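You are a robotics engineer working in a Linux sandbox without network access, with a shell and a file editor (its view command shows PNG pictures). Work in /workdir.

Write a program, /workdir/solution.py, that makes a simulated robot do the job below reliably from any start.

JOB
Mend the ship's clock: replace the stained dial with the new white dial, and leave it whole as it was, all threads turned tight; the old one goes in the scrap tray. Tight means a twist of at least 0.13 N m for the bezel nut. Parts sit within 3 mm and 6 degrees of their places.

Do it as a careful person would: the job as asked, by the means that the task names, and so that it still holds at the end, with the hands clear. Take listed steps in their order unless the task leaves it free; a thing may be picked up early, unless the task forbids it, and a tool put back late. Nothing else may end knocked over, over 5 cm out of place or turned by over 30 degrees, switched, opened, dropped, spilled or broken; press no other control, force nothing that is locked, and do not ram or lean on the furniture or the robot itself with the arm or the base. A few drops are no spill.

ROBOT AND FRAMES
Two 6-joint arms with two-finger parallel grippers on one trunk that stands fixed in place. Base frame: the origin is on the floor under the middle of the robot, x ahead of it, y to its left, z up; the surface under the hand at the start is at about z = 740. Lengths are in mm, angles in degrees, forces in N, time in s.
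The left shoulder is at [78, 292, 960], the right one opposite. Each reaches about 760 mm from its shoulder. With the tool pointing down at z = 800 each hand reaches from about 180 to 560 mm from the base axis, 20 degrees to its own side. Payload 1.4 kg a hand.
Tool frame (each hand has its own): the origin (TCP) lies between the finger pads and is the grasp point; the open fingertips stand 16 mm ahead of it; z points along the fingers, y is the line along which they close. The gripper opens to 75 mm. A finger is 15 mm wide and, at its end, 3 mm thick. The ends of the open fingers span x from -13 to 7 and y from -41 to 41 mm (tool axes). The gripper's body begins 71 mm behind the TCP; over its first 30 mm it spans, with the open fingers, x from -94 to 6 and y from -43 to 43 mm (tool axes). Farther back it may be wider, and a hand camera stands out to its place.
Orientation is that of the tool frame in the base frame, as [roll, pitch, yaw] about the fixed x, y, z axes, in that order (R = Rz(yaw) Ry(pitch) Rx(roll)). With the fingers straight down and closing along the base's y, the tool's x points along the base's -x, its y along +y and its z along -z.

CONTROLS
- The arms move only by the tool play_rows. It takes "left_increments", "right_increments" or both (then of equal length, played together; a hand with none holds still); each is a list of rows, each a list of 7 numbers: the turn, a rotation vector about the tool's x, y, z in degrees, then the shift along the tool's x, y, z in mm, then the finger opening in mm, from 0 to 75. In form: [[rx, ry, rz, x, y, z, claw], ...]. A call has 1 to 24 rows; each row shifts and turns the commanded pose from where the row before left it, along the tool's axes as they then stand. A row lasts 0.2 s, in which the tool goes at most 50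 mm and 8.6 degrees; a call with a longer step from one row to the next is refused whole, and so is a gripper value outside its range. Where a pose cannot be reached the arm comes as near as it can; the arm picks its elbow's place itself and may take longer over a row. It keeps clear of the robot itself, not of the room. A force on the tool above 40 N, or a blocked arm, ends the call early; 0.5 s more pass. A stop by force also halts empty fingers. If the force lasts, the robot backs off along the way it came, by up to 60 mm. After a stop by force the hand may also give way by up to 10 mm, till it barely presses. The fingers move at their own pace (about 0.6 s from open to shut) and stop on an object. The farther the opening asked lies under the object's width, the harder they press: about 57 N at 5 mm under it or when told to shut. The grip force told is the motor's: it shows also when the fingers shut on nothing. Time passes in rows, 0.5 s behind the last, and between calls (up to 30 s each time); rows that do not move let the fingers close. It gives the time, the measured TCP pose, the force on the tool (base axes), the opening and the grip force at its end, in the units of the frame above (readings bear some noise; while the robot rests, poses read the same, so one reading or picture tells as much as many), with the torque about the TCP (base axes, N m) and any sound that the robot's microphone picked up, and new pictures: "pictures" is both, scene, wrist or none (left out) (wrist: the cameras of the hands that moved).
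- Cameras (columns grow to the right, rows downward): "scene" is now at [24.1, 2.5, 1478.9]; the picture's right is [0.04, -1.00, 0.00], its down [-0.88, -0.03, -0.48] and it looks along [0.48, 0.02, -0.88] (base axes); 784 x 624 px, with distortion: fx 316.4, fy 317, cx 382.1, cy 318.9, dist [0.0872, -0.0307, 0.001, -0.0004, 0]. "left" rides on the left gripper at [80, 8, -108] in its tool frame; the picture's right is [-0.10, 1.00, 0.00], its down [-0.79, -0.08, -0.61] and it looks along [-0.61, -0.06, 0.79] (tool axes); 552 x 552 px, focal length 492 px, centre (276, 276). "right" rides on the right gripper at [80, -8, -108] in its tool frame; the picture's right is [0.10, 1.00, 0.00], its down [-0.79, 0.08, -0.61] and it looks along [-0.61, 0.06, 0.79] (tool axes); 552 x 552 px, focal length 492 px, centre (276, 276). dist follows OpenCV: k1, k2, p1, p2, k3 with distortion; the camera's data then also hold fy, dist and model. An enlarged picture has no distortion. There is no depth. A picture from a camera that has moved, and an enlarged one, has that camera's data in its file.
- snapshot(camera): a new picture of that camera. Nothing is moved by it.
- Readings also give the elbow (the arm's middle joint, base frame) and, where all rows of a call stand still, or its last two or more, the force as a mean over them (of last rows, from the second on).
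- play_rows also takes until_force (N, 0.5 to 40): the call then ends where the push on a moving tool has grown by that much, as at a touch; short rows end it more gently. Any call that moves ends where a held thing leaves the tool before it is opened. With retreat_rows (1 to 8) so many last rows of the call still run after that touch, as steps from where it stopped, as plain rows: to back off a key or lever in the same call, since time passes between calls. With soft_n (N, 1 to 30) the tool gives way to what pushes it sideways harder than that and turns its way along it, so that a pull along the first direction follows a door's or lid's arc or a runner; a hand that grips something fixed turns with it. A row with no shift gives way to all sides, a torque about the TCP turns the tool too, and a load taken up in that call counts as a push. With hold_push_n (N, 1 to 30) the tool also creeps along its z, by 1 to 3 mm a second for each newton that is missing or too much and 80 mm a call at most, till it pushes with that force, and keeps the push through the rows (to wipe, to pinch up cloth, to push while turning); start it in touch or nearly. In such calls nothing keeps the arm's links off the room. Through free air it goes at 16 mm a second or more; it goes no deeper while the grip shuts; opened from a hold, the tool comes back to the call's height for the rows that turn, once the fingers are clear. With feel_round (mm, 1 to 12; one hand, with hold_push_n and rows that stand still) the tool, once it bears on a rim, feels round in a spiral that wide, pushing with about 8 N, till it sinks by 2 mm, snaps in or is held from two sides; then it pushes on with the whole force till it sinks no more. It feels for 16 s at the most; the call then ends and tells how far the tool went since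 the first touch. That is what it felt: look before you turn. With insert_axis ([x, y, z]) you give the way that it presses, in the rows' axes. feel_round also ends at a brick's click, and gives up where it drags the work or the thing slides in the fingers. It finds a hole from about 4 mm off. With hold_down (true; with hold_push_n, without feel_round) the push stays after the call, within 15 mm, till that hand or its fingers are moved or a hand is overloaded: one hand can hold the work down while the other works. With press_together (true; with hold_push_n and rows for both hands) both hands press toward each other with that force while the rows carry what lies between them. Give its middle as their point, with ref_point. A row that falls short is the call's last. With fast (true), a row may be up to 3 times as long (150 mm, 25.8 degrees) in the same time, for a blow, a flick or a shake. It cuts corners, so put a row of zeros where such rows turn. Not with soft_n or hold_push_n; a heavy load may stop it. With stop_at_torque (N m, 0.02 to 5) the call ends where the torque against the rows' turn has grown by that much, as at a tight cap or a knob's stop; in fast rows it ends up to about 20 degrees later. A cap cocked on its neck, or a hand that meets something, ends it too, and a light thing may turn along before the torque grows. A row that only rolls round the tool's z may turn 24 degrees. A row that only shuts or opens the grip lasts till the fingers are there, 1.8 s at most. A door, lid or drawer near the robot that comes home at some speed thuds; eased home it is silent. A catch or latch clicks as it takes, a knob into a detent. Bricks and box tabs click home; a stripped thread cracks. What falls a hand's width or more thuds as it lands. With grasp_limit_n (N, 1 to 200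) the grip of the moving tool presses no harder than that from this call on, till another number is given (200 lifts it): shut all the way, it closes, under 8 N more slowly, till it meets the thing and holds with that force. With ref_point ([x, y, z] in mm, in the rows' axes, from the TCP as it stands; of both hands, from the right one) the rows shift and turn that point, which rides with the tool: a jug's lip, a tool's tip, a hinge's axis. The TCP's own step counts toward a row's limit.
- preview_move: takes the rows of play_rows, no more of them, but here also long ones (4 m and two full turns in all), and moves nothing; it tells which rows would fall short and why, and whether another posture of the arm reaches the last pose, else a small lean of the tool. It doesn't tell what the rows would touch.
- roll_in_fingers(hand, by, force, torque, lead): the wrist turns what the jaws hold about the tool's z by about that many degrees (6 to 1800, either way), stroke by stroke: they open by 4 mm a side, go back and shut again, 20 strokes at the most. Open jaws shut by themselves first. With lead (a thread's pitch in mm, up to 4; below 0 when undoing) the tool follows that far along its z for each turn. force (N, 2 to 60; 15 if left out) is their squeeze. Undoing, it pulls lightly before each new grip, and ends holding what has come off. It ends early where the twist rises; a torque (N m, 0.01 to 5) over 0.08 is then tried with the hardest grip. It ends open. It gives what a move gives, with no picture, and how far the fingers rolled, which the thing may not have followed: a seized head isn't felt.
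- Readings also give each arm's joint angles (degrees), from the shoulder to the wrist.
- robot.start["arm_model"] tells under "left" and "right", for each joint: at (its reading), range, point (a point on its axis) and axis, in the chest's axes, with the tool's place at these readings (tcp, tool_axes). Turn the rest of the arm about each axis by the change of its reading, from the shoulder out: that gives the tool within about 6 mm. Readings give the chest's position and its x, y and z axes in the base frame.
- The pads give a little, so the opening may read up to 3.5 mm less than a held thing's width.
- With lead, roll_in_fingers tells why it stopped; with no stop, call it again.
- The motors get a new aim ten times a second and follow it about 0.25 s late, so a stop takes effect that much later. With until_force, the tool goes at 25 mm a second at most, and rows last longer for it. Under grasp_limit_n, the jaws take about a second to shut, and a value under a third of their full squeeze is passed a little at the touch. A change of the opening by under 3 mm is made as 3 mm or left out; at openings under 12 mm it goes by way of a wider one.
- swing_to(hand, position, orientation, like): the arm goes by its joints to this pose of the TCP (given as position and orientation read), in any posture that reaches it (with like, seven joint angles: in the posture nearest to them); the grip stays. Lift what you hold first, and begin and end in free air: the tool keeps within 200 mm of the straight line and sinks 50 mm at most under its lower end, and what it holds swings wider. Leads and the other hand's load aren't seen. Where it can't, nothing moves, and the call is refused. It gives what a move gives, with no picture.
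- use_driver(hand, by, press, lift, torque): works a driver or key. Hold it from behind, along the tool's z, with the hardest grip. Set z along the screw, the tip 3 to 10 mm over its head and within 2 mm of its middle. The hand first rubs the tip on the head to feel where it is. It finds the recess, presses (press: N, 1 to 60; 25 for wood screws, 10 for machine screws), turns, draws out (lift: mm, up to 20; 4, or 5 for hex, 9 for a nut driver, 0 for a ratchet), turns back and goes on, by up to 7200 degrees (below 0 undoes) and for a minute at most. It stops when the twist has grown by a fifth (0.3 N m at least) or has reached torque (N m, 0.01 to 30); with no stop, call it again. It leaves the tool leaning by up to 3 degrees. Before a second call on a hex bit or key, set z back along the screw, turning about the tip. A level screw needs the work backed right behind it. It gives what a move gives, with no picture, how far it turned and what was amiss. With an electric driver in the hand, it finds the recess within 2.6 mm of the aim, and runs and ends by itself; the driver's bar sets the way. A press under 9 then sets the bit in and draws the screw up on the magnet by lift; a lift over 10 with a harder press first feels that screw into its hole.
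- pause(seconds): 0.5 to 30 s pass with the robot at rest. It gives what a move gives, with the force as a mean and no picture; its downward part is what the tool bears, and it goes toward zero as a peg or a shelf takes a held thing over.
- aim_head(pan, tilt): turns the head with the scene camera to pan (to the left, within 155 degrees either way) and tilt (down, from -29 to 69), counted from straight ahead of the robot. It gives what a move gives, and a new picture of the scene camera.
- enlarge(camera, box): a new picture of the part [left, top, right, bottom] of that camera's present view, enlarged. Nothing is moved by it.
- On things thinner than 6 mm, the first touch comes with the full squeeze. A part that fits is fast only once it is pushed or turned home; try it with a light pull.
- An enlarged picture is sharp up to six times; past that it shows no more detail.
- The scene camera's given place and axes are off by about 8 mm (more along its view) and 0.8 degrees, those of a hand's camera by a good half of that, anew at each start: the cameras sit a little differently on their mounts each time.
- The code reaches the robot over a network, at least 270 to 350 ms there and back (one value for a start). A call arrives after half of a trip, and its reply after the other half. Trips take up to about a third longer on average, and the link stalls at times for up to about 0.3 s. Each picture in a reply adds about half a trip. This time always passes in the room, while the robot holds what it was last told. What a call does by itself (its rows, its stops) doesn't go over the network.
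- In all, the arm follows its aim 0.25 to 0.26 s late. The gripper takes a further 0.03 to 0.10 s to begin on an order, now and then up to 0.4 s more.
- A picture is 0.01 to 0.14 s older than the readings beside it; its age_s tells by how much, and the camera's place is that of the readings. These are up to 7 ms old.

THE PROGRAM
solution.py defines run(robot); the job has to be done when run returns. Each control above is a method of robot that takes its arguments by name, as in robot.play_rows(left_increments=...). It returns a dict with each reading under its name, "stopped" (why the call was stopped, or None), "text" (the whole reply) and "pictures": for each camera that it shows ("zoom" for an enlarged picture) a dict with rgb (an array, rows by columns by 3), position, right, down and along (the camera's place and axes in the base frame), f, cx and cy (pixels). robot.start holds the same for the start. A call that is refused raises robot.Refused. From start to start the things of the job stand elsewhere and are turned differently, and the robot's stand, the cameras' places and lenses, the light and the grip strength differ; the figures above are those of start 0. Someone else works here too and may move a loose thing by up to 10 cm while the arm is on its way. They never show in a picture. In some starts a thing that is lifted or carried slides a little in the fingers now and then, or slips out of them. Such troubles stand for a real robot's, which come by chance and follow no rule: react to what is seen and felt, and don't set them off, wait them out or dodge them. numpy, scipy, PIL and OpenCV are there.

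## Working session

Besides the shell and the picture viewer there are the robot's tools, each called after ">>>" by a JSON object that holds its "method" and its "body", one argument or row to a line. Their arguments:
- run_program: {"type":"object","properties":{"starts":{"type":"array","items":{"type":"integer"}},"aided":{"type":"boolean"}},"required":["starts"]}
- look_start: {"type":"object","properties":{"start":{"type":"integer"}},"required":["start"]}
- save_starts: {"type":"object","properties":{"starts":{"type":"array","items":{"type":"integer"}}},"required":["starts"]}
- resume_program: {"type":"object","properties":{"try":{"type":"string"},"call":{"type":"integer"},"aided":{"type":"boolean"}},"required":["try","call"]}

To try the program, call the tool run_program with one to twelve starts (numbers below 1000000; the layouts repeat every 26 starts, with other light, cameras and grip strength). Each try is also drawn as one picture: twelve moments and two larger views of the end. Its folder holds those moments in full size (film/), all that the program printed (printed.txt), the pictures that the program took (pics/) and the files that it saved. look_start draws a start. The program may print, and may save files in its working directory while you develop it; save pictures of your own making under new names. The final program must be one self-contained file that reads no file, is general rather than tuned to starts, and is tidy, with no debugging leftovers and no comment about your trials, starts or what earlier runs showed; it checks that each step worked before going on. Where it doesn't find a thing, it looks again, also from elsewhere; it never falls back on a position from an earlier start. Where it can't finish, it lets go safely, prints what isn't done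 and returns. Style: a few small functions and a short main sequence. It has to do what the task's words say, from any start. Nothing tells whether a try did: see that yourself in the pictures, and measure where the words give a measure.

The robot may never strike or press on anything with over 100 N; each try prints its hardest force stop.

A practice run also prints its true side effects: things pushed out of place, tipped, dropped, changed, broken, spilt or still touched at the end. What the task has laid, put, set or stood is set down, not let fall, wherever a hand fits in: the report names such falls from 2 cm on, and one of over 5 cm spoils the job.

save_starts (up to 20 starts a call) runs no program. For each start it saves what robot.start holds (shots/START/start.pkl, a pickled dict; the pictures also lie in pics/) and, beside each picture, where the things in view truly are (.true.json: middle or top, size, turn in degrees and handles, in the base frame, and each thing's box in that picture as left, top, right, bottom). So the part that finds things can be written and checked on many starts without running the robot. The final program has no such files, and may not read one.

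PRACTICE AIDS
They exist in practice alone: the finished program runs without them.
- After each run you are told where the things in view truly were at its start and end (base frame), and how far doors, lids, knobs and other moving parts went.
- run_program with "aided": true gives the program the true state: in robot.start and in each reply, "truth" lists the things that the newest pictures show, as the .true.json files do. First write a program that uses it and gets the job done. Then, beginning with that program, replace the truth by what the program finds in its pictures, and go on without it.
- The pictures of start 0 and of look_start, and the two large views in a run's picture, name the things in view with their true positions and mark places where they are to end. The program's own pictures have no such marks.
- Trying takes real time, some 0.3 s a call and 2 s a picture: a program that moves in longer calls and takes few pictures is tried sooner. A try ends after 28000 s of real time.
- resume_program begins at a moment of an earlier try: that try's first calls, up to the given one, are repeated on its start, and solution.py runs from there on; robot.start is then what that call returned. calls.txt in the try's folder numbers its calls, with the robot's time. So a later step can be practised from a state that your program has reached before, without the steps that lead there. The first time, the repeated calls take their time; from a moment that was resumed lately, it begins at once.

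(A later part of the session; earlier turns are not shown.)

```bash
cd /workdir && ls && wc -l src/*.py && cat build.sh && ls runs | tail -20
```

```text
build.sh
crop.py
dev
ins.py
lay.py
lg.sh
log.txt
mont.py
mt.py
ov.py
pics
pm.py
pull.py
rows.py
runs
shots
solution.py
solution_final_031.py
solution_final_036.py
src
src_020
src_021
src_024
src_025
src_026
src_027
src_028
src_029
src_030
src_031
src_034
src_035
src_036
start0
tmp
   83 src/a_geom.py
  122 src/b_shapes.py
  134 src/c_vision.py
  289 src/d_arm.py
   68 src/e_table.py
  610 src/f_job.py
  127 src/g_nut.py
  182 src/h_main.py
 1615 total
#!/bin/bash
cat src/[a-y]_*.py dev/tail.py "$@" > solution.py
037_start146
037_start147
037_start148
037_start149
037_start150
037_start151
037_start152
037_start153
038_start148
038_start153
038_start69
038_start73
039_start148
039_start153
039_start42
039_start56
039_start58
039_start63
039_start69
039_start73
```

```bash
cd /workdir && cat src/d_arm.py src/h_main.py
```

```text
# ---------------------------------------------------------------- an arm

JOINTS = [0, 1, 3, 4, 5, 6]
STRETCHED = 31  # with the elbow straighter than this, friction reads as a large force
PLAY = 0.15  # the first joint trails its motor by up to this angle
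STIFFNESS = np.array([1400, 1400, 1400, 175, 175, 175])  # of the joints, in N mm a degree
SAFE = TABLE + 140  # with the fingertips this high, they and their load clear everything
SHELF = (165, 868)  # the robot keeps its hands out of the space behind this x and under this z
BULK = np.array([(x, y, z) for y in (-46, 46) for x, z in [(7, 16), (7, -90), *np.linspace((-7, 0), (-94, -71), 15), (-7, 16)]]
                + [(90, 0, -75), (115, 0, -100)])

# Swings of the wrist's three joints, row by row. The spiral leaves them free of their friction;
# a rosette sweeps a held part to and fro over its place.
STILL = np.zeros((5, 3))
SPIRAL = [(*polar(size, 50 * k), 0.7 * size * np.sin(1.4 * k)) for k, size in enumerate([*np.linspace(1.1, 0.35, 14), 0, 0])]
ROSETTES = [[(*polar(size * np.sin(k * np.pi / 3), 17 * k), 0.8 * np.sin(1.4 * k)) for k in range(24)] + SPIRAL for size in (1.2, 1.7)]


class Arm:
    """One arm, moved in true poses: its readings are corrected by joint offsets that come from pictures."""

    def __init__(self, robot, side):
        self.robot, self.side = robot, side
        model, chest = robot.start['arm_model'][side], frame(robot.start['chest position'])
        chest[:3, :3] = np.array(robot.start['chest axes']).T
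        self.zero, self.limits = np.array(model['at'])[JOINTS], np.array(model['range'])[JOINTS]
        self.pivots = apply(chest, model['point'])[JOINTS]
        self.axes = np.array([chest[:3, :3] @ model['axis'][j] / norm(model['axis'][j]) for j in JOINTS])
        self.tool = chest @ frame(model['tcp'], Rotation.from_matrix(np.array(model['tool_axes']).T).as_rotvec(degrees=True))
        self.base = self.pivots[0, :2]
        self.offset, self.way, self.lag, self.q, self.claw = np.zeros(6), np.zeros(6), 0.0, self.zero, 75.0
        self.heard, self.adrift = '', False  # adrift: the aim is only roughly what the robot takes it to be
        self.note(robot.start)
        self.aim, self.rows = self.read, []
        self.lens = View(robot.start['pictures'][side])
        self.mount = inv(self.read) @ self.lens.camera

    def forward(self, q):
        return self.chain(q)[0]

    def chain(self, q, point=(0, 0, 0)):
        """The tool's pose, and how a degree of each joint shifts a point in its frame (mm) and turns it (quarter degrees)."""
        T, axes, pivots = np.eye(4), [], []
        for axis, pivot, angle in zip(self.axes, self.pivots, q - self.zero):
            axes.append(T[:3, :3] @ axis)
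            pivots.append(apply(T, pivot))
            step = frame(turn=axis * angle)
            step[:3, 3] = pivot - step[:3, :3] @ pivot
            T = T @ step
        T = T @ self.tool
        return T, np.vstack([np.radians(np.cross(axes, apply(T, point) - pivots)).T, 4 * np.array(axes).T])

    def outward(self, point):
        return bearing(point[:2] - self.base)

    def inverse(self, T, q=None):
        """The joint angles for a pose, and how far they miss it."""
        if q is None:
            q = np.array([self.outward(T[:, 3]) * self.axes[0, 2], 35, 85, 55, 90, 0])
            q[5] = wrap(heading_of(T) - heading_of(self.forward(q))) * np.sign(self.axes[5, 2])
        for _ in range(20):
            now, J = self.chain(q)
            miss = np.r_[T[:3, 3] - now[:3, 3], 4 * unframe(T @ inv(now))[3:]]
            if norm(miss) < 0.01:
                break
            step = np.linalg.solve(J.T @ J + 0.01 * np.eye(6), J.T @ miss)
            q = q + step * min(1, 15 / abs(step).max())
        return q, norm(miss)

    def room(self, T):
        """What is left at this pose, in degrees to a joint's end or mm to the robot's body; below 0 it is out of reach."""
        reach = norm(T[:2, 3] - self.base)
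        if reach > 640:
            return -99
        q, miss = self.inverse(T)
        q = q - self.offset
        joints = min((q - self.limits[:, 0]).min(), (self.limits[:, 1] - q).min(), (q[2] - STRETCHED) / 1.5)
        shelf = (apply(self.forward(q), BULK)[:, [0, 2]] - SHELF).max(1).min()
        return -miss if miss > 0.5 else min(joints, shelf, reach - 180)

    def note(self, reply):
        self.reply, self.width = reply, reply[self.side + '_width']
        self.heard += ''.join(line for line in reply['text'].splitlines() if line.startswith('heard'))
        turn = Rotation.from_euler('xyz', reply[self.side + '_orientation'], degrees=True)
        self.read = frame(reply[self.side + '_position'], turn.as_rotvec(degrees=True))
        q = self.inverse(self.read, np.array(reply[self.side + '_joint angles'])[JOINTS])[0]
        self.lag, self.q = np.clip(self.lag + self.q[0] - q[0], -PLAY, PLAY), q

    def pose(self, change=0):
        return self.forward(self.q + self.offset + [self.lag, 0, 0, 0, 0, 0] + change)

    def aimed(self):
        return self.inverse(self.aim)[0]

    def queue(self, q1, shares, straight=True):
        """Add rows from the present aim to these joint angles, one for each share of the way."""
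        q0, a, b = self.aimed(), self.aim[:3, 3], self.forward(q1)[:3, 3]
        for share in shares:
            T = self.forward(q0 + (q1 - q0) * share)
            if straight:
                T[:3, 3] = a + (b - a) * share
            step = unframe(inv(self.aim) @ T).tolist()
            self.rows.append([*step[3:], *step[:3], float(self.claw)])
            self.aim = T
        self.way = np.where(abs(q1 - q0) > 0.04, np.sign(q1 - q0), self.way)

    def toward(self, T, speed=40.0, turn=8.0, straight=True):
        """Add rows to a true pose, of at most speed mm and turn degrees each."""
        q0, q1 = self.aimed(), self.inverse(T)[0] - self.offset
        poses = [self.forward(q0 + (q1 - q0) * k / 4) for k in range(5)]
        steps = np.array([unframe(inv(a) @ b) for a, b in zip(poses, poses[1:])])
        count = int(4 * max(norm(steps[:, :3], axis=1).max() / speed, norm(steps[:, 3:], axis=1).max() / turn)) + 1
        self.queue(q1, np.arange(1, count + 1) / count, straight)

    def along(self, poses):
        """Add a row for each true pose."""
        for T in poses:
            self.queue(self.inverse(T)[0] - self.offset, [1])

    def weave(self, swings, step=np.zeros(6)):
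        """Add rows in which the joints go on by step while the wrist swings."""
        q = self.aimed()
        for share, swing in zip(np.sin(np.linspace(0, np.pi / 2, len(swings) + 1))[1:], swings):
            self.queue(q + share * step + (0, 0, 0, *swing), [1])
        self.way = np.where(abs(step) > 0.04, np.sign(step), self.way)

    def wait(self, count=1, claw=None):
        self.claw = self.claw if claw is None else claw
        self.rows += [[0, 0, 0, 0, 0, 0, float(self.claw)]] * count

    def take_back(self, rows):
        for row in reversed(rows):
            self.aim = self.aim @ inv(frame(row[3:6], row[:3]))

    def play(self, **options):
        """Play the rows that have been added; tells whether they all ran."""
        rows, self.rows = self.rows, []
        for first in range(0, len(rows), 24):
            try:
                self.note(self.robot.play_rows(**{self.side + '_increments': rows[first:first + 24]}, **options))
            except self.robot.Refused as refusal:
                self.take_back(rows[first:])
                raise Trouble(refusal) from None
            stopped, short = self.reply['stopped'], re.search(r'out of reach.*?row (\d+)', self.reply['text'])
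            if stopped or (short and self.adrift):
                self.aim = self.read
            elif short:
                last = first + int(short[1]) - 1
                self.take_back([np.divide(rows[last], 2), *rows[last + 1:]])
            if stopped or short:
                self.adrift = not stopped
                return False
        return True

    def agree(self):
        """In free air: tell the robot the aim outright."""
        turn = Rotation.from_matrix(self.aim[:3, :3]).as_euler('xyz', degrees=True)
        try:
            self.note(self.robot.swing_to(hand=self.side, position=self.aim[:3, 3].tolist(), orientation=turn.tolist(),
                                          like=self.reply[self.side + '_joint angles']))
        except self.robot.Refused as refusal:
            raise Trouble(refusal) from None
        self.adrift = False

    def go(self, **options):
        if not self.play(**options):
            raise Trouble(self.reply['stopped'] or 'a pose was out of reach')

    def move(self, T, speed=25.0):
        self.toward(T, speed)
        self.wait()
        self.go()

    def slide(self, height):
        """Move the aim straight up or down, slowly; tells whether it has got there."""
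        self.queue(self.inverse(up(height) @ self.aim)[0], [0.3, 0.7, 1, 1])
        return self.play()

    def push(self, force):
        """Wind up the joints so that the fingertips press straight down by so many newtons more; tells whether they do."""
        levers = np.degrees(self.chain(self.q + self.offset, (0, 0, TIP))[1][2])
        self.queue(self.aimed() - force * levers / STIFFNESS, [0.3, 0.7, 1, 1], straight=False)
        return self.play()

    def touch_down(self):
        """Sink till the fingertips stand on something; returns its height."""
        for _ in range(3):
            before = self.pose()[2, 3]
            self.slide(-6)
            if before - self.pose()[2, 3] < 3:
                break
        return apply(self.pose(), FINGER_HULLS[0])[:, 2].min()

    def aloft(self, T):
        """T raised to the safe height, and drawn in as far as the arm's reach asks."""
        T = up(max(0, SAFE - apply(T, (0, 0, TIP))[2])) @ T
        inward = flat(*polar(-8, self.outward(T[:, 3])), 0)
        return next((far for far in (np.linalg.matrix_power(inward, k) @ T for k in range(16)) if self.room(far) > 2), T)

    def travel(self, T):
        """Up, across and down to T."""
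        self.toward(self.aloft(self.forward(self.aimed() + self.offset)), 30)
        self.toward(self.aloft(T), straight=False)
        self.move(T, 30)

    def ease(self, T, point=(0, 0, TIP), swings=STILL):
        """A short, slow step that brings a point of the tool to its place at T.

        Friction would swallow the order of a big joint that turns back, so these only go on as they last went.
        A swinging wrist has no such friction, and takes over the first joint's small steps.
        """
        now, J = self.pose(), self.chain(self.q + self.offset, point)[1]
        miss = np.r_[apply(T, point) - apply(now, point), 4 * unframe(T @ inv(now))[3:]]
        weight = np.array([5, 5, 1, 0.4, 0.4, 0.6])
        way = self.way * [1, 1, 1, swings is STILL, 0, 0] * (norm(miss[:2]) < 5)
        J[:, 0] *= swings is STILL or norm(miss[:2]) > 3
        bounds = np.where(way > 0, 0, -np.inf), np.where(way < 0, 0, np.inf)
        step = lsq_linear(J * weight[:, None], miss * weight, bounds, 'bvls').x
        self.weave(swings, step / max(1, abs(step).max() / 8))
        self.go()

    def line_up(self, T):
        """Ease to T till the fingertips are close to it sideways."""
        for _ in range(3):
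            if norm(apply(T - self.pose(), (0, 0, TIP))[:2]) > 3.5:
                self.ease(T)

    def grip(self, claw, **options):
        self.wait(2, claw)
        self.go(**options)
        return self.width

    def part_from(self, opening):
        """Take the pressure off, open and rise."""
        self.toward(up(-2) @ self.pose(), 6)
        self.wait(2)
        self.grip(opening)
        self.move(up(20) @ self.pose(), 8)

    def look(self, point=None, size=0):
        """A new picture; with a point, an enlarged one of size mm around it."""
        if point is None:
            view = View(self.robot.snapshot(camera=self.side)['pictures'][self.side])
        else:
            point, full = apply(inv(self.pose() @ self.mount), point), len(self.lens.rgb)
            side = int(np.clip(max(size, 70) * self.lens.f / point[2], full / 5, full))
            left, top = np.clip(self.lens.pixels(point) - side / 2, 0, full - side).astype(int).tolist()
            view = View(self.robot.enlarge(camera=self.side, box=[left, top, left + side, top + side])['pictures']['zoom'])
        margin = int(2 + 2 * view.f / self.lens.f)
        for sign in (-1, 1):
            for hull in FINGER_HULLS:
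                view.cover(apply(inv(self.mount), (hull + [0, self.width / 2, 0]) * [1, sign, 1]), margin)
        view.cover(apply(inv(self.mount), PALM), margin)
        return view

    def find_mount(self):
        """Measure how the camera sits on the hand from the outline of the fingers."""
        view = View(self.robot.snapshot(camera=self.side)['pictures'][self.side])
        given = inv(view.camera) @ self.read
        quality, x = locate(view, fingers(self.width), lambda x: frame(x[:3], x[3:]) @ given, [6, 6, 8, 0.4, 0.4, 0.4], 12,
                            [(0, 0, z) for z in range(-16, 17, 4)], 2)
        self.mount = inv(frame(x[:3], x[3:]) @ given)
        return quality

    def sight(self, view, shape, place, loose=(0.3, 0.2), drift=0.3, span=6, variants=((),), tries=1):
        """Fit a thing that lies level near place (give or take loose: mm, degrees), and the joint offsets with it.

        Returns the fit's quality, the thing's pose and the offsets.
        """
        def moved(x):
            return place @ flat(x[1], x[2], 0, x[0])
        quality, x = locate(view, shape, lambda x: inv(self.pose(x[3:]) @ self.mount) @ moved(x),
                            [loose[1], loose[0], loose[0]] + [drift] * 6, span, variants, tries)
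        return quality, moved(x), self.offset + x[3:]

    def find(self, view, part, guess, loose, span, turns, heights=(0,), tilts=(0,)):
        """Fit a part near guess, give or take loose: mm sideways, mm in height, degrees of tilt and degrees of turn.

        Returns the fit's quality and the part's pose.
        """
        def moved(x):
            turn, lie = flat(0, 0, 0, x[0]), attitude(guess)
            return frame(guess[:3, 3] + x[1:4], (*x[4:], 0)) @ (turn @ lie if part.small else lie @ turn)
        eye = inv(self.pose() @ self.mount)
        quality, x = locate(view, part.shape, lambda x: eye @ moved(x), np.array(loose)[[3, 0, 0, 1, 2, 2]], span,
                            list(product(turns, [0], [0], heights, tilts, tilts)), 4)
        return quality, moved(x)


# ---------------------------------------------------------------- the steps of the job

def put_aside(bench, part, goals=None):
    bench.carry(part, goals or bench.spots(part))
    bench.lay(part, bench.destination(part, goals or bench.spots(part)))


def set_right(bench, part):
    """Bring a part that has fallen to stand on the mat. A tumbled one is taken leaning back and set down leaning forward."""
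    for _ in range(6):
        if not part.astray:
            return
        goals = bench.spots(part, turn_up=True)
        put_aside(bench, part, goals if part.tumbled() and any(bench.plans(part, goals)) else None)
    raise Trouble(f'the {part.name} does not stand upright')


def face_up(bench, bezel):
    """Turn the bezel over if it lies on its glass: lifted lightly by a lug, it swivels and is laid over like a page."""
    twin = Part('bezel', UPTURNED, 80, 120, rise=20, width=18)
    course = [(71, 0), (71, 132)] + [(60 - x, z) for z, x in polar(130, np.arange(0, 79, 6)).T]
    courses = [[tips_at((*polar(x, a), z), a) for x, z in course] for a in POST_ANGLES]

    def ways(pose):
        return ((arm, tools) for arm, tools in product(bench.arms, courses)
                if all(bench.allows(arm, bezel, pose @ tool, 1) for tool in tools[::3]))
    for _ in range(5):
        twin.pose = bezel.pose
        if bench.visit(twin, bezel.pose) < bench.visit(bezel, bezel.pose) + 0.03 or twin.astray:
            return
        arm, tools = next(ways(twin.pose), (None, None))
        if arm is None:
            spots = bench.spots(bezel)
            put_aside(bench, bezel, lambda arm, grip: (goal for goal in spots(arm, grip) if any(ways(goal))))
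            continue
        bench.close_in(arm, twin, tools[0])
        arm.touch_down()
        arm.grip(0, grasp_limit_n=14)
        for tool in tools[1:]:
            arm.toward(twin.pose @ tool, 8)
        arm.play()
        arm.part_from(twin.opening)
        arm.grip(twin.opening, grasp_limit_n=200)
        bench.seek(bezel)
    raise Trouble('the bezel lies on its glass')


def unscrew(bench, nut):
    if nut.pose is None:
        Thread(bench, nut).undo()
        bench.lift(nut)
        bench.inspect(nut)
        bench.lay(nut, bench.destination(nut, bench.spots(nut)))


def unstack(bench, hour, minute):
    """Take the minute hand off the hour hand, when the two have come off together."""
    for _ in range(4):
        hour.pose = flat(*minute.pose[:2, 3], TABLE, yaw_of(minute.pose @ inv(minute.home) @ hour.home))
        put_aside(bench, minute)
        if bench.visit(hour, hour.pose):
            return
    raise Trouble('the hour hand is not in its place')


def take_off(bench, part):
    if part is bench.hour and part.pose is None and not bench.in_clock(part):
        unstack(bench, *bench.hands)
    if part.pose is None:
        put_aside(bench, part)


def scrap(bench, dial):
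    def goals(arm, grip):
        return turned(up(4) @ bench.tray.pose, arm, grip)

    def in_tray():
        return abs((inv(bench.tray.pose) @ bench.pose(dial))[:2, 3]).max() < 24
    if not in_tray():
        fetch(bench, dial, goals)
        bench.seek(bench.tray)
        bench.lay(dial, bench.destination(dial, goals))
    bench.seek(bench.tray)
    if not in_tray():
        raise Trouble('the stained dial is not in the tray')


def fetch(bench, part, goals):
    """Take a part up for one of the goals; if no grip serves, by way of another place on the mat."""
    for _ in range(3):
        if any(bench.plans(part, goals)):
            break
        part.astray = part.pose is not None
        put_aside(bench, part)
        set_right(bench, part)
    bench.carry(part, goals)


def install(bench, part):
    if part is bench.new and part.pose is not None:
        bench.seek(part)
    if part in bench.hands and part.pose is None:  # it has to be gripped anew from the mat, clear of the dial
        put_aside(bench, part)
    fetch(bench, part, lambda arm, grip: [bench.clock @ part.home])
    bench.seat(part, part.home)


def screw_on(bench, nut):
    def goals(arm, grip):
        return turned(bench.clock @ up(THREAD) @ nut.home, arm, grip)
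    if nut.pose is not None:
        nut.out = THREAD
        fetch(bench, nut, goals)
        bench.seat(nut, inv(bench.clock) @ bench.destination(nut, goals))
    Thread(bench, nut).do_up()


def take_stock(bench, part):
    """Find the clock and the other loose things anew, and clear away those that crowd a part."""
    bench.meet(bench.handiest(bench.clock)[0], (3, 3))
    edges = apply(bench.pose(part), part.shape.edges[:, :3])
    for other in sorted(bench.loose(part), key=lambda other: -other.size):
        if bench.search(other) and other in bench.loose() and other not in (bench.tray, bench.old):
            if other.shape.placed(other.pose).holds(edges, 30).any():
                put_aside(bench, other)


def attempt(bench, step, part):
    """Do a step. After a mishap, set down what is held, find the part and try again."""
    for count in range(7):
        try:
            if count:
                bench.let_go()
                if count in (2, 5):
                    take_stock(bench, part)
                bench.seek(part)
            set_right(bench, part)
            if count and part is bench.bezel and part.pose is not None:
                face_up(bench, part)
            return step(bench, part)
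        except (Trouble, bench.robot.Refused) as trouble:
            print(f'{step.__name__}: {trouble}')
    raise Trouble(f'{step.__name__} has failed for the {part.name}')


def look_round(bench):
    for pan, tilt in ((0, 55), (8, 58), (-8, 52)):
        try:
            return bench.begin(pan, tilt)
        except Trouble as trouble:
            print(f'look_round: {trouble}')
    raise Trouble('the things of the job were not found')


def job(bench):
    return ([(unscrew, nut) for nut in bench.nuts] + [(take_off, part) for part in (bench.bezel, bench.minute, bench.hour)]
            + [(scrap, bench.old)] + [(install, part) for part in (bench.new, bench.hour, bench.minute, bench.bezel)]
            + [(screw_on, nut) for nut in bench.nuts])


def withdraw(bench):
    """Let go of all, and take the hands clear."""
    for _ in range(3):
        try:
            bench.let_go()
            return bench.retire()
        except Trouble as trouble:
            print(f'withdraw: {trouble}')


def run(robot):
    bench = Bench(robot)
    steps = job(bench)
    try:
        look_round(bench)
        while steps:
            attempt(bench, *steps[0])
            del steps[0]
        print('The clock is mended.')
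    except Trouble as trouble:
        print(f'{trouble}. Not done:', ', '.join(f'{step.__name__} ({part.name})' for step, part in steps))
    withdraw(bench)
```

```bash
cd /workdir && cat src/[a-y]_*.py > solution.py && cp solution.py solution_final_040.py && cp -r src src_040 && python -c "import ast;ast.parse(open('solution.py').read())" && python -m pyflakes solution.py; diff solution_final_036.py solution.py
```

```text
344a345
> STIFFNESS = np.array([1400, 1400, 1400, 175, 175, 175])  # of the joints, in N mm a degree
516a518,523
>     def push(self, force):
>         """Wind up the joints so that the fingertips press straight down by so many newtons more; tells whether they do."""
>         levers = np.degrees(self.chain(self.q + self.offset, (0, 0, TIP))[1][2])
>         self.queue(self.aimed() - force * levers / STIFFNESS, [0.3, 0.7, 1, 1], straight=False)
>         return self.play()
> 
766c773
<     by_hub, by_knurl = [(0, 0, 0, a) for a in (-10, 10, 170, 190)], [(0, 0, 0, a) for a in range(0, 360, 20)]
---
>     by_hub, by_knurl = [(0, 0, 0, a) for a in (0, 170, 180, 190)], [(0, 0, 0, a) for a in range(0, 360, 20)]
877c884
<         if part in self.hands and part.arm is None:
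---
>         if part in self.hands:
1221c1228,1229
<         return self.height(part) <= (8 if part is self.bezel else part.slack)
---
>         askew = part in self.hands and abs(yaw_of(inv(self.clock @ goal) @ part.pose)) > 3
>         return self.height(part) <= (8 if part is self.bezel else part.slack) and not askew
1225,1226c1233,1234
<         for _ in range(15):
<             if 'snap' in arm.heard or not arm.slide(-10):
---
>         for force in [3] * 11 + [10]:
>             if 'snap' in arm.heard or not arm.push(force):
1526a1535,1536
>     if part in bench.hands and part.pose is None:  # it has to be gripped anew from the mat, clear of the dial
>         put_aside(bench, part)
python3.13: No module named pyflakes
```

```bash
cd /workdir && cat src/f_job.py
```

```text
# ---------------------------------------------------------------- the parts

FACE = 45.5  # the height of the dial's face in the clock
PITCH, THREAD = 0.8, 5.0  # of a stud; above its thread it ends in a plain tip
BACK, FORE = -31, 37  # the hand can lean this far before its body, or its camera, meets the table


class Part:
    """A loose thing. Its pose is None while it sits at home in the clock."""

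    def __init__(self, name, shape, size, period, home=None, rise=0, width=0, grips=(), marks=((0, 0, 0),), slack=2.5, falls=()):
        self.name, self.shape, self.size, self.home = name, shape, size, home
        self.period = period  # it looks the same when turned by this angle
        self.small = size < 45  # then a picture does not tell its distance well
        self.rise = rise  # this far over its home it meets the studs or the arbor
        self.width = width
        self.places = grips  # for the fingertips: x, y, z, heading
        self.marks, self.slack = np.array(marks), slack  # it is led by the first mark, and down when all are within slack
        self.rests = [shape.grounded(frame(turn=(0, dip, 0)) @ frame(turn=(roll, 0, 0))) for roll, dip in falls]
        self.astray = False  # it has fallen, and does not stand upright on the table
        self.out = 0.0  # a nut stands this far up its thread
        self.misses = 0
        self.pose = self.arm = self.held = None

    def tumbled(self):
        return self.small and self.astray and tilt_of(self.pose) > 35

    def hemmed_in(self):
        return self.small and self.astray and not self.tumbled()

    @property
    def opening(self):
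        return self.width + (7 if self.hemmed_in() else 11)

    def grips(self, lean):
        if self.tumbled():
            tools = self.across(self.pose, lean)
        elif self.hemmed_in():
            tools = (tips_at(self.pose[:3, 3] + (*polar(ahead, heading), 1 + abs(lean) / 12), heading, lean)
                     for heading in range(0, 360, 15) for ahead in (0, 3, -2))
        else:
            return [tips_at((x, y, z + abs(lean) / 12), heading, lean) for x, y, z, heading in self.places]
        return [inv(self.pose) @ tool for tool in tools]

    def across(self, pose, lean):
        """Tool poses across a tumbled part. Leaning right back, the hand faces the end that is to come up."""
        ground, overturned = self.shape.lowest(pose), tilt_of(pose) > 160
        offsets = (0, 15, 165, 180, 195, 345) if overturned and self.period else range(0, 360, 15)
        for offset in [0] if lean == BACK and (self.period or not overturned) else offsets:
            heading = bearing(pose[:2, 0 if overturned else 2]) + offset
            waist = apply(pose, (0, 0, 5.5 + 3.5 * abs(np.cos(np.radians(offset)))))
            ahead = max(1, waist[2] - ground - 3) * np.tan(np.radians(lean))
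            yield tips_at((*(waist[:2] + polar(ahead, heading)), ground + abs(lean) / 12), heading, lean)

    def turns(self, steps, pose=np.eye(4)):
        """The turns to try in a search, so many steps either way at the most."""
        step, period = max(2, 150 / self.size), 360 if self.small and 35 < tilt_of(pose) < 160 else self.period
        steps = min(steps, round(period / 2 / step))
        return step * np.arange(-steps, steps + 1)

    def height(self, pose):
        """How far it stands over its home, at the most, in a pose counted from there."""
        return (apply(pose, self.marks) - self.marks)[:, 2].max()

    def sits(self, pose):
        """Whether it is down, square and level, in a pose counted from its home."""
        return self.height(pose) < self.slack + 0.5 and abs(yaw_of(pose)) < 4 and (self.small or tilt_of(pose) < 1.3)

    def gripped(self):
        play = self.width - 4 if self.small and self.astray else min(3, 0.6 * self.width)
        return self.arm is not None and abs(self.arm.width - self.width) < play


def make_parts():
    by_rim = [(*polar(46.5, a), 3.5, a + side) for a in range(0, 360, 10) if abs(a - 90) > 15 for side in (-90, 90)]
    by_wall = [(*polar(56.7, a + side * off), 26, a + side * (off + 90)) for a in POST_ANGLES for side in (-1, 1) for off in (30, 45)]
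    by_hub, by_knurl = [(0, 0, 0, a) for a in (0, 170, 180, 190)], [(0, 0, 0, a) for a in range(0, 360, 20)]
    rim, blade = [(*polar(48, a), 0) for a in range(0, 360, 90)], [(0, 0, 0), (25, 0, 0)]
    hand_falls = [(0, 0), (0, -14), (0, 15), (180, 0), (90, 7), (-90, 7), (90, -15), (-90, -15)]
    nut_falls = [(0, 0), (53, 0), (90, 0), (180, 0)]
    return ([Part(name, DIAL, 52, 0, up(44), 18, 3, by_rim, [(0, 0, 0), *rim], 2.3) for name in ('stained dial', 'white dial')]
            + [Part('hour hand', HOUR, 30, 360, flat(0, 0, 47, 145), 15, 12, by_hub, blade, 4.5, hand_falls),
               Part('minute hand', MINUTE, 41, 360, flat(0, 0, 56, 30), 6, 12, by_hub, blade, 3.5, hand_falls),
               Part('bezel', BEZEL, 80, 120, up(44), 16, 6.5, by_wall, [(0, 0, 26), *rim], 3)]
            + [Part('bezel nut', NUT, 10, 0, flat(*post, 76), 5, 19, by_knurl, falls=nut_falls) for post in POSTS])


class Bench:
    """The clock, its parts and the tray, and the ways to handle them."""

    def __init__(self, robot):
        self.robot, self.arms = robot, [Arm(robot, side) for side in ('left', 'right')]
        self.parts, self.tray = make_parts(), Part('scrap tray', TRAY, 105, 90)
        self.old, self.new, self.hour, self.minute, self.bezel, *self.nuts = self.parts
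        self.hands = [self.hour, self.minute]
        self.clock, self.table, self.berth, self.clutter = up(TABLE), None, None, None
        self.correction = np.eye(4)  # of the scene camera's place

    # ------------------------------------------------------------ knowing where things are

    def pose(self, part):
        return self.clock @ up(part.out) @ part.home if part.pose is None else part.pose

    def outline(self):
        """The clock as it now stands; loose parts close to it hide its edges."""
        shape = CASE
        for part in self.parts:
            if part.pose is None:
                shape += part.shape.placed(up(part.out) @ part.home)
            elif norm((part.pose - self.clock)[:3, 3]) < 140:
                shape = shape.behind(part.shape.placed(up(2) @ inv(self.clock) @ part.pose))
        return shape

    def loose(self, but=None):
        return [part for part in (*self.parts, self.tray) if part.pose is not None and part is not but]

    def handiest(self, pose):
        return sorted(self.arms, key=lambda arm: abs(norm(arm.base - pose[:2, 3]) - 330))

    def retire(self, but=None):
        """Take the arms out of the way."""
        for arm in self.arms:
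            rest = tips_at((280, 370 * np.sign(arm.base[1]), 975), 0)
            if arm.adrift or (arm is not but and norm(arm.pose()[:3, 3] - rest[:3, 3]) > 40):
                arm.travel(rest)
            if arm.adrift:
                arm.agree()

    def survey(self):
        self.retire()
        self.table = Survey(self.robot, self.correction)
        return self.table

    def begin(self, pan, tilt):
        """Find the things, and fit both arms to one place of the clock."""
        self.retire()
        self.robot.aim_head(pan=pan, tilt=tilt)
        self.correction, self.new.pose = np.eye(4), np.eye(4)
        table = self.survey()
        clock = table.find(self.outline(), table.disc(table.brass, 80, 120), range(0, 360, 8), 45)
        blades = np.vstack([apply(hand.home, np.linspace((8, 0, 1), (28, 0, 1))) for hand in self.hands])
        self.clock = max((clock @ flat(0, 0, 0, a) for a in (0, 120, 240)), key=lambda T: table.blueness(apply(T, blades)))
        looks = [(arm, self.meet(arm, (8, 2)), arm.pose()) for arm in self.handiest(clock)]
        self.clock = self.clock @ frame(*np.split(unframe(inv(self.clock) @ looks[0][1]) / 2, 2))
        for arm, place, tool in looks:
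            arm.offset = arm.offset + arm.inverse(self.clock @ inv(place) @ tool)[0] - arm.inverse(tool)[0]
        self.correction = frame(self.clock[:3, 3] - clock[:3, 3])
        table = self.survey()
        self.tray.pose = table.find(TRAY, table.disc(table.red, 65, 110), range(0, 90, 10), 20)
        self.new.pose = table.find(DIAL, table.disc(table.white & ~table.leaflets, 40, 56), [0], 15)
        self.clutter = (margin_of(~table.things) < 10) & ~near(self.tray.pose, 120) & ~near(self.new.pose, 70)
        self.berth = next(self.plans(self.bezel, self.spots(self.bezel)), None)

    def meet(self, arm, loose):
        """Look at the clock from above, however far off the arm's readings are; if it is gone, find it anew."""
        place, wrist = self.clock, [(0,) * 6 + (i, j, k) for i in (-3, 0, 3) for j in (-3, 0, 3) for k in (-3, 3)]
        for turn in (0, 0, 30, -30):
            self.retire(arm)
            arm.claw, heading = 75, arm.outward(place[:, 3]) + turn
            arm.travel(arm.aloft(tips_at((*(place[:2, 3] - polar(60, heading)), SAFE), heading, 5)))
            if arm.find_mount() > 0.8:
                quality, clock, offset = arm.sight(arm.look(), self.outline(), place, loose, 2, 45, wrist, 4)
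                if quality > 0.6:
                    self.clock, arm.offset = clock, offset
                    return clock
            place, loose = self.survey().find(self.outline(), self.clock, range(-48, 49, 8), 130), (8, 3)
        raise Trouble('the clock is not in sight')

    def watch(self, arm):
        """Look at the clock; if the fit is poor, try whether it has slid or turned."""
        view, shape = arm.look(), self.outline()
        best = arm.sight(view, shape, self.clock)
        if best[0] < 0.8:
            variants = [(a, 0, 0, 0, sag, 0, -sag) for a in range(-24, 25, 4) for sag in (-1, 0, 1)]
            moved = arm.sight(view, shape, self.clock, (5, 5), 0.5, 20, variants, 3)
            best = moved if moved[0] > best[0] + 0.04 else best
        if best[0] < 0.52:
            raise Trouble('the clock is not in its place')
        _, self.clock, arm.offset = best

    def view_of(self, arm, part, guess, span, others=()):
        """A picture of what lies near guess, in which these other parts are covered, and so are nuts near a small one."""
        view = arm.look(apply(guess, part.shape.middle), 2.2 * (part.size + span))
        for other in (*self.nuts * part.small, *others):
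            rim = apply(inv(arm.pose() @ arm.mount) @ self.pose(other), other.shape.edges[:, :3])
            if other is not part and rim[:, 2].min() > 50:
                view.cover(rim, 8)
        if part in self.hands:
            view.keep(view.colour[..., 2] < -0.25)  # blue
        if part is self.tray:
            view.keep(view.colour[..., 1] > 0.7)  # red
        return view

    def found(self, arm, part, view, pose, widest):
        """Take note of a fitted pose; the new dial's turn is read from its face."""
        if part is self.new:
            pose = pose @ flat(0, 0, 0, dial_turn(view, inv(arm.pose() @ arm.mount) @ pose, widest))
        part.pose = pose

    def spy(self, arm, part, span):
        """Look at a loose thing that lies as it did."""
        guess = part.pose if part.astray else flat(*part.pose[:2, 3], TABLE, yaw_of(part.pose))
        view, turns = self.view_of(arm, part, guess, span), part.turns(99 if span > 10 else 6, guess)
        loose = (span, 6 if guess[2, 3] < TABLE + 30 else 1 if part.small else 3, 3 if part.astray else 1, 60)
        quality, pose = arm.find(view, part, guess, loose, span, turns, (-5, 0, 5, 10) if len(turns) < 20 else (-3, 4))
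        if quality < 0.55:
            raise Trouble(f'the {part.name} is not in its place')
        self.found(arm, part, view, pose, 180 if span > 10 else 10)

    def off_middle(self, pose):
        """How far a pose lies from the middle of the clock, or of the bezel if that is nearer."""
        return min(norm((pose - T)[:2, 3]) for T in (self.clock, self.pose(self.bezel)))

    def in_sight(self, eye, part, pose):
        """The share of a part at this pose that nothing hides from a camera."""
        rays = np.linspace(apply(up(5) @ pose, part.shape.edges[::9, :3]), eye[:3, 3], 200)
        return 1 - self.obstacles(part).holds(rays, 0).any(0).mean()

    def landings(self, arm, part, view, place):
        """Fits of a part that has tumbled near a place, or has fallen onto something there."""
        eye = arm.pose() @ arm.mount
        if part.small:
            tops = [self.pose(self.bezel) @ up(23.5)] + [self.clock @ up(FACE)] * (self.bezel.pose is not None)
            floors = [0] + [top[2, 3] - TABLE for top in tops if norm((top - place)[:2, 3]) < 110]
            lies = [(floor, rest) for floor in floors for rest in part.rests if floor or rest[2, 0] < 0.1]  # a rim can prop a blade
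            for floor, rest in lies[1:]:
                quality, pose = arm.find(view, part, up(floor) @ place @ rest, (45, 6, 5, 60), 45, part.turns(99, rest))
                sight, sunk = (eye - pose)[:3, 3], floor and max(0, TABLE + floor - part.shape.lowest(pose))
                pose = frame(sight * sunk / sight[2]) @ pose
                borne = self.off_middle(pose) < 58 if floor else not self.table.hit_by(pose[None, :3, 3])
                if borne and self.in_sight(eye, part, pose) > 0.4:
                    yield quality, pose
        elif part is not self.tray and self.obstacles(part).holds(apply(place, (0, 0, 5)), 85):
            shifts = [(0, 0)] + [polar(35, a) for a in range(0, 360, 60)]
            for shift, height in product(shifts, (15, 55) if self.off_middle(place) < 130 else (15,)):
                pose = frame((*shift, height)) @ place
                pose = arm.find(view, part, pose, (45, 30, 30, 1), 25, (0,), range(-21, 29, 7), range(-36, 37, 6))[1]
                pose = arm.find(view, part, pose, (8, 8, 8, 1), 6, (0,), range(-6, 7, 3), range(-8, 9, 4))[1]
                quality, pose = arm.find(view, part, pose, (5, 5, 3, 60), 5, part.turns(99))
                sight, edges = (inv(pose) @ eye)[:3, 3], part.shape.edges[::4, :3]
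                underside = apply(pose, np.vstack([edges * (share, share, 0) for share in (0.4, 0.7, 1)]))
                if sight[2] > 0.4 * norm(sight) and self.obstacles(part).holds(np.linspace(underside, underside - (0, 0, 12), 5), 8).any():
                    yield quality, pose

    def spot(self, arm, part, place):
        """Look for a thing that may lie anyhow near a place; returns how well it fits, or 0 if it is not there."""
        place = flat(*place[:2, 3], TABLE, yaw_of(part.pose))
        twins = [other for pair in (self.hands, (self.old, self.new)) for other in pair if part in pair]
        view = self.view_of(arm, part, up(20) @ place, 55, twins)
        usual = arm.find(view, part, place, (45, 6, 1, 60), 45, part.turns(99), (0,) if part.small else (-5, 0, 5, 10))
        usual = usual[0] * (self.in_sight(arm.pose() @ arm.mount, part, usual[1]) > 0.4), usual[1]
        others = [(quality - 0.07, pose) for quality, pose in self.landings(arm, part, view, place)] if usual[0] < 0.78 else []
< truncated lines 253-314 >
... arm = self.handiest(self.clock)[0]
        self.meet(arm, (3, 3))
        arm.travel(arm.aloft(tips_at(apply(self.clock @ part.home, (0, 0, 0)), arm.outward(self.clock[:, 3]), 5)))
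        self.watch(arm)
        return self.gauge(arm, part) is not None

    def search(self, part):
        """Look for a thing at its home, where it last was, on the clock, where the scene camera sees something, and round about.

        Other edges can pass for a fallen part, so a weak fit of one counts only if there is no better.
        """
        last = part.pose = self.pose(part)
        off, best = norm((last - self.clock)[:2, 3]), (0, last, part.astray)
        if off < 85 and self.in_clock(part):
            return True
        round_about = [frame((*polar(radius, a), 0)) @ last for radius in (80, 150) for a in range(0, 360, 4800 // radius)]
        for place in chain([last], [self.clock] * bool(off < 130), self.strays(part, last), round_about):
            quality = self.visit(part, place)
            if quality > 0.66 * part.astray:
                return True
            best = max(best, (quality, part.pose, part.astray), key=lambda find: find[0])
        quality, part.pose, part.astray = best
        return quality > 0

    def seek(self, part):
        if not self.search(part):
            raise Trouble(f'the {part.name} is lost')

    # ------------------------------------------------------------ planning

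    def obstacles(self, part):
        others = [other.shape.placed(self.pose(other)) for other in (*self.parts, self.tray) if other is not part]
        return sum(others, CASE.placed(self.clock))

    def allows(self, arm, part, tool, spare):
        """Whether the arm can bring its hand to this pose from above, with something to spare."""
        points = apply(tool, hand_points(part.opening))
        return (not self.obstacles(part).holds(points, 1.5 + spare / 4).any() and not self.table.hit_by(points)
                and min(arm.room(tool), arm.room(up(part.rise + 20) @ tool)) > max(1, spare))

    def plans(self, part, goals):
        """Arms, grips and goals (from goals(arm, grip)) that serve to take a part from where it is to there; the best first."""
        def cost(arm, grip):
            return strain(arm, start @ grip) + 300 * abs(grip[2, 1]) * norm(grip[:2, 1])  # a grip askew is a poor one
        start = self.pose(part)
        for spare in (12, 3, -3):
            leans = (BACK, 0, 16, 26, 34) if part.tumbled() else (0, 8, 16, 24, 32)
            for lean in leans + (-14, -28) * (spare < 12 and part.pose is not None):
                for arm, grip in sorted(product(self.arms, part.grips(lean)), key=lambda option: cost(*option)):
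                    if self.allows(arm, part, start @ grip, spare):
                        suitable = (goal for goal in goals(arm, grip) if self.allows(arm, part, goal @ grip, spare))
                        yield from ((arm, grip, goal) for goal in islice(suitable, 1))

    def destination(self, part, goals):
        """One of the goals that suits the grip in which a part is held."""
        arm, grip = part.arm, inv(part.held)
        for spare in (12, 1):
            for goal in goals(arm, grip):
                if self.allows(arm, part, goal @ grip, spare):
                    return goal
        raise Trouble(f'there is no place for the {part.name}')

    def spots(self, part, turn_up=False):
        """Goals on the free mat near the clock, for a tumbled part as it lies or turned up. The bezel's berth is kept free."""
        taken = [(self.clock, 82)] + [(other.pose, min(other.size, 80)) for other in self.loose(part)]
        if self.berth and self.bezel.pose is None and part is not self.bezel:
            taken.append((self.berth[2], 90))
        start = self.pose(part)
        things = self.table.things & ~near(start, part.size + 20 if part.pose is not None else 0)
        room = margin_of((PLAN[..., 0] > 170) & ~sum((near(*circle) for circle in taken), things))[::4, ::4] - part.size
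        fits = (room > min(6, 68 - part.size)) & (margin_of(self.table.area)[::4, ::4] > 25)
        places, lack = PLAN[::4, ::4][fits], np.maximum(0, 30 - room[fits])
        ways = sum(share * norm(places[:, :2] - T[:2, 3], axis=1) for share, T in ((0.6, self.clock), (0.4, start)))
        costs = ways + 12 * lack + 3 * np.maximum(0, 310 - places[:, 0])

        def goals(arm, grip):
            lie, reach, tried = np.eye(4), norm(places[:, :2] - arm.base, axis=1), []
            if part.tumbled():
                tool = part.pose @ grip
                if turn_up and tilt_of(tool) > 158:
                    return
                swing = turn_up * min(tilt_of(part.pose), 180 - tilt_of(tool) + FORE)
                lie = part.shape.grounded(tool @ frame(turn=(0, -swing, 0)) @ inv(grip))
            for place in places[np.argsort(costs + 5 * np.maximum(0, abs(reach - 360) - 80))]:
                if len(tried) < (20 if part.small else 8) and all(norm(place - other) > 35 for other in tried):
                    tried.append(place)
                    yield from (goal for goal in turned(flat(*place) @ lie, arm, grip) if self.suits(arm, part, goal))
        return goals

    def suits(self, arm, part, goal):
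        """Whether a part is clear of all else at a goal and, if tumbled, can be taken from there to be turned up."""
        edges = apply(goal, part.shape.edges[:, :3])
        return (edges[:, 0].min() > 175 and not self.obstacles(part).holds(edges, 8).any()
                and (tilt_of(goal) < 35 or any(self.allows(arm, part, tool, 8) for tool in part.across(goal, BACK))))

    # ------------------------------------------------------------ handling

    def close_in(self, arm, part, grip):
        """Bring the open fingers round a part, looking on the way."""
        self.retire(arm)
        arm.claw = part.opening
        arm.travel(up(part.rise + 20) @ self.pose(part) @ grip)
        for span in (25, 5):
            if part.pose is None or (part.small and norm((part.pose - self.clock)[:2, 3]) < 60):
                self.watch(arm)
            if part.pose is not None:
                self.spy(arm, part, span)
            (arm.ease if span > 5 else arm.line_up)(up(14) @ self.pose(part) @ grip)
        for height in (6, 0):
            arm.ease(up(height) @ self.pose(part) @ grip)

    def take(self, arm, part, grip):
        """Close the fingers on a part. Beside a small one they first feel for the ground, which tells its height."""
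        on_top = part is self.minute and norm((self.pose(part) - self.pose(self.hour))[:2, 3]) < 8
        for _ in range(3):
            self.close_in(arm, part, up(4 * on_top) @ grip)
            place = self.pose(part).copy()
            if not on_top or (arm.pose() - place @ grip)[2, 3] > 2:  # any lower, the fingers would take the hour hand too
                break
        if part.small and not on_top:
            error = arm.touch_down() - (part.shape.lowest(place) if part.tumbled() else place[2, 3])
            if error > (11 if part.astray else 6):
                raise Trouble(f'the fingers do not get down beside the {part.name}')
            place[2, 3] += max(error, -4 if part.hemmed_in() else -99) + 1.5 * (part.pose is None)
        arm.grip(0)
        part.arm, part.held = arm, inv(arm.pose()) @ place
        part.held[1, 3] = inv(grip)[1, 3]
        if not part.gripped():
            raise Trouble(f'the fingers have missed the {part.name}')

    def pry(self, hand):
        """Lever a hand loose, for a pull would lift the clock: the fingertips stand on the dial, and their flanks hold the hub."""
        def merit(arm, grip):
            tool = up(-25) @ self.pose(hand) @ grip
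            return min(15, arm.room(tool)), -strain(arm, tool)
        behind, headings = (17, range(14, 81, 22)) if hand is self.minute else (9, range(-80, 81, 20))
        grips = [tips_at((*polar(-behind, a), FACE - hand.home[2, 3]), a) for a in headings]
        arm, grip = max(product(self.arms, grips), key=lambda option: merit(*option))
        self.close_in(arm, hand, grip)
        arm.touch_down()
        arm.grip(0)
        start, heel = arm.pose(), frame((7, 0, TIP))
        for angle in range(0, 13, 2):
            arm.move(up(-25) @ start @ heel @ frame(turn=(0, -angle, 0)) @ inv(heel), 8)
            if unframe(inv(start) @ arm.pose())[4] < -4:
                break
        arm.grip(hand.opening)
        arm.part_from(hand.opening)

    def lift(self, part):
        """Draw a part up, too lightly for the clock to come with it; where it sticks, the wrist swings."""
        arm, start, gained = part.arm, part.arm.pose(), 0
        for count in range(5):
            upright = frame(turn=0.7 * unframe(inv(arm.pose()) @ start)[3:])
            arm.toward(up(gained + 22) @ start @ upright, 5)
            arm.weave(SPIRAL if count else STILL[:1])
            arm.go()
            gained = arm.pose()[2, 3] - start[2, 3]
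            if gained > part.rise + 4:
                part.pose = arm.pose() @ part.held
                return
        arm.move(start, 5)
        raise Trouble(f'the {part.name} does not come up')

    def release(self, part):
        arm, part.arm = part.arm, None
        part.pose = arm.pose() @ part.held
        arm.part_from(part.opening)

    def set_down(self, part, goal):
        part.arm.toward(up(12) @ goal @ inv(part.held), 8)
        part.arm.move(up(-10) @ goal @ inv(part.held), 3)
        self.release(part)

    def lay(self, part, goal):
        """Carry a part to goal and set it down there."""
        arm = part.arm
        arm.travel(up(30) @ goal @ inv(part.held))
        self.inspect(part)
        self.set_down(part, goal)
        if part.astray:
            self.seek(part)
        else:
            self.spy(arm, part, 8)

    def height(self, part):
        """How far a held part stands over its home."""
        return part.height(inv(self.clock @ up(part.out) @ part.home) @ part.arm.pose() @ part.held)

    def guide(self, part, pose, swings):
        """Ease a held part to a pose, and look where it and the clock then are."""
        part.arm.ease(pose @ inv(part.held), apply(part.held, part.marks[0]), swings)
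        self.inspect(part)
        self.watch(part.arm)

    def hover(self, part, goal):
        """Bring a held part just over the studs or the arbor, and line it up with goal (clock frame)."""
        part.arm.travel(self.clock @ up(part.rise + 20) @ goal @ inv(part.held))
        self.inspect(part)
        self.watch(part.arm)
        for gap in (11, 5, 2.5):
            self.guide(part, self.clock @ up(part.rise + gap) @ goal, SPIRAL)

    def lower(self, part, goal, swings):
        """Let a hovering part down with a light push, so that it finds its way; tells whether it has gone home.

        A push on leaning fingers drives them on sideways, so these take smaller steps and are drawn back.
        """
        push, lean = 0, part.small * part.arm.pose()[:2, 2]  # push: by so many mm the aim lies deeper than the part has come
        while push < 12 and self.height(part) > part.slack:
            before = self.height(part)
            depth = min(9 - 11 * norm(lean), before + 3, 14 - push)
            back = -1.5 * lean * max(0, depth - max(0, before - part.rise)) * (before > part.rise - 1.5)
            aim = self.clock @ up(before) @ goal if push < 4 or norm(lean) > 0.2 else part.pose
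            self.guide(part, frame((*back, -depth)) @ aim, swings)
            push = max(0, push + depth - before + self.height(part))
            if norm((self.clock @ goal - part.pose)[:2, 3]) > (4 if self.height(part) < part.rise - 2 else 8):
                return False
        askew = part in self.hands and abs(yaw_of(inv(self.clock @ goal) @ part.pose)) > 3
        return self.height(part) <= (8 if part is self.bezel else part.slack) and not askew

    def press(self, arm):
        """Push harder and harder, till something snaps; then ease off."""
        for force in [3] * 11 + [10]:
            if 'snap' in arm.heard or not arm.push(force):
                break
        arm.move(up(-6) @ arm.pose(), 6)

    def seat(self, part, goal):
        """Set a held part into the clock, at goal in its frame."""
        arm = part.arm
        for swings in 2 * ROSETTES:
            arm.heard = ''
            self.hover(part, goal)
            if self.lower(part, goal, swings):
                break
            self.lift(part)
        else:
            raise Trouble(f'the {part.name} does not go home')
        if part in self.hands:
            self.press(arm)
        self.release(part)
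        self.watch(arm)
        off = self.gauge(arm, part)
        if off is None or not (part in self.nuts or part.sits(off)):
            raise Trouble(f'the {part.name} does not sit right')
        if part in self.hands and 'snap' not in arm.heard.split('pop')[-1]:
            raise Trouble(f'the {part.name} has not snapped on')

    def carry(self, part, goals):
        """Take a part up, with a grip that suits one of the goals; after each miss with the next best."""
        plans = list(islice(self.plans(part, goals), part.misses + 1))
        if not plans:
            raise Trouble(f'no grip serves for the {part.name}')
        arm, grip, _ = plans[-1]
        part.misses += 1
        if part in self.hands and part.pose is None:
            self.pry(part)
        self.take(arm, part, grip)
        self.lift(part)
        self.inspect(part)
        part.misses = 0

    def let_go(self):
        """Set down what is held, and take the hands up out of the work."""
        for part in self.parts:
            if part.gripped() and part.pose is not None:
                try:
                    if self.height(part) < part.rise + 10:
                        self.lift(part)
                    goal = self.destination(part, self.spots(part))
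                    part.arm.travel(up(30) @ goal @ inv(part.held))
                    self.set_down(part, goal)
                except Trouble:
                    pass
            if part.arm:
                part.pose, part.arm = part.arm.pose() @ part.held, None
        for arm in self.arms:
            if arm.pose()[2, 3] < SAFE:
                arm.toward(arm.pose(), 12)
                arm.wait(2)
                arm.wait(3, max(arm.claw, min(75, arm.width + 11)))
                arm.toward(up(25) @ arm.pose(), 8)
                arm.play(grasp_limit_n=200)


def strain(arm, tool):
    """How awkward a pose is for an arm."""
    return abs(wrap(heading_of(tool) - arm.outward(tool[:, 3]))) + max(0, norm(tool[:2, 3] - arm.base) - 400)


def turned(place, arm, grip):
    """A pose turned about the upright so that a grip faces outward from the arm, and then more and more across."""
    outward = arm.outward(place[:, 3]) - heading_of(place @ grip)
    return [flat(*place[:3, 3], outward + roll) @ attitude(place) for roll in (0, 30, -30, 60, -60, 88, -88)]
```

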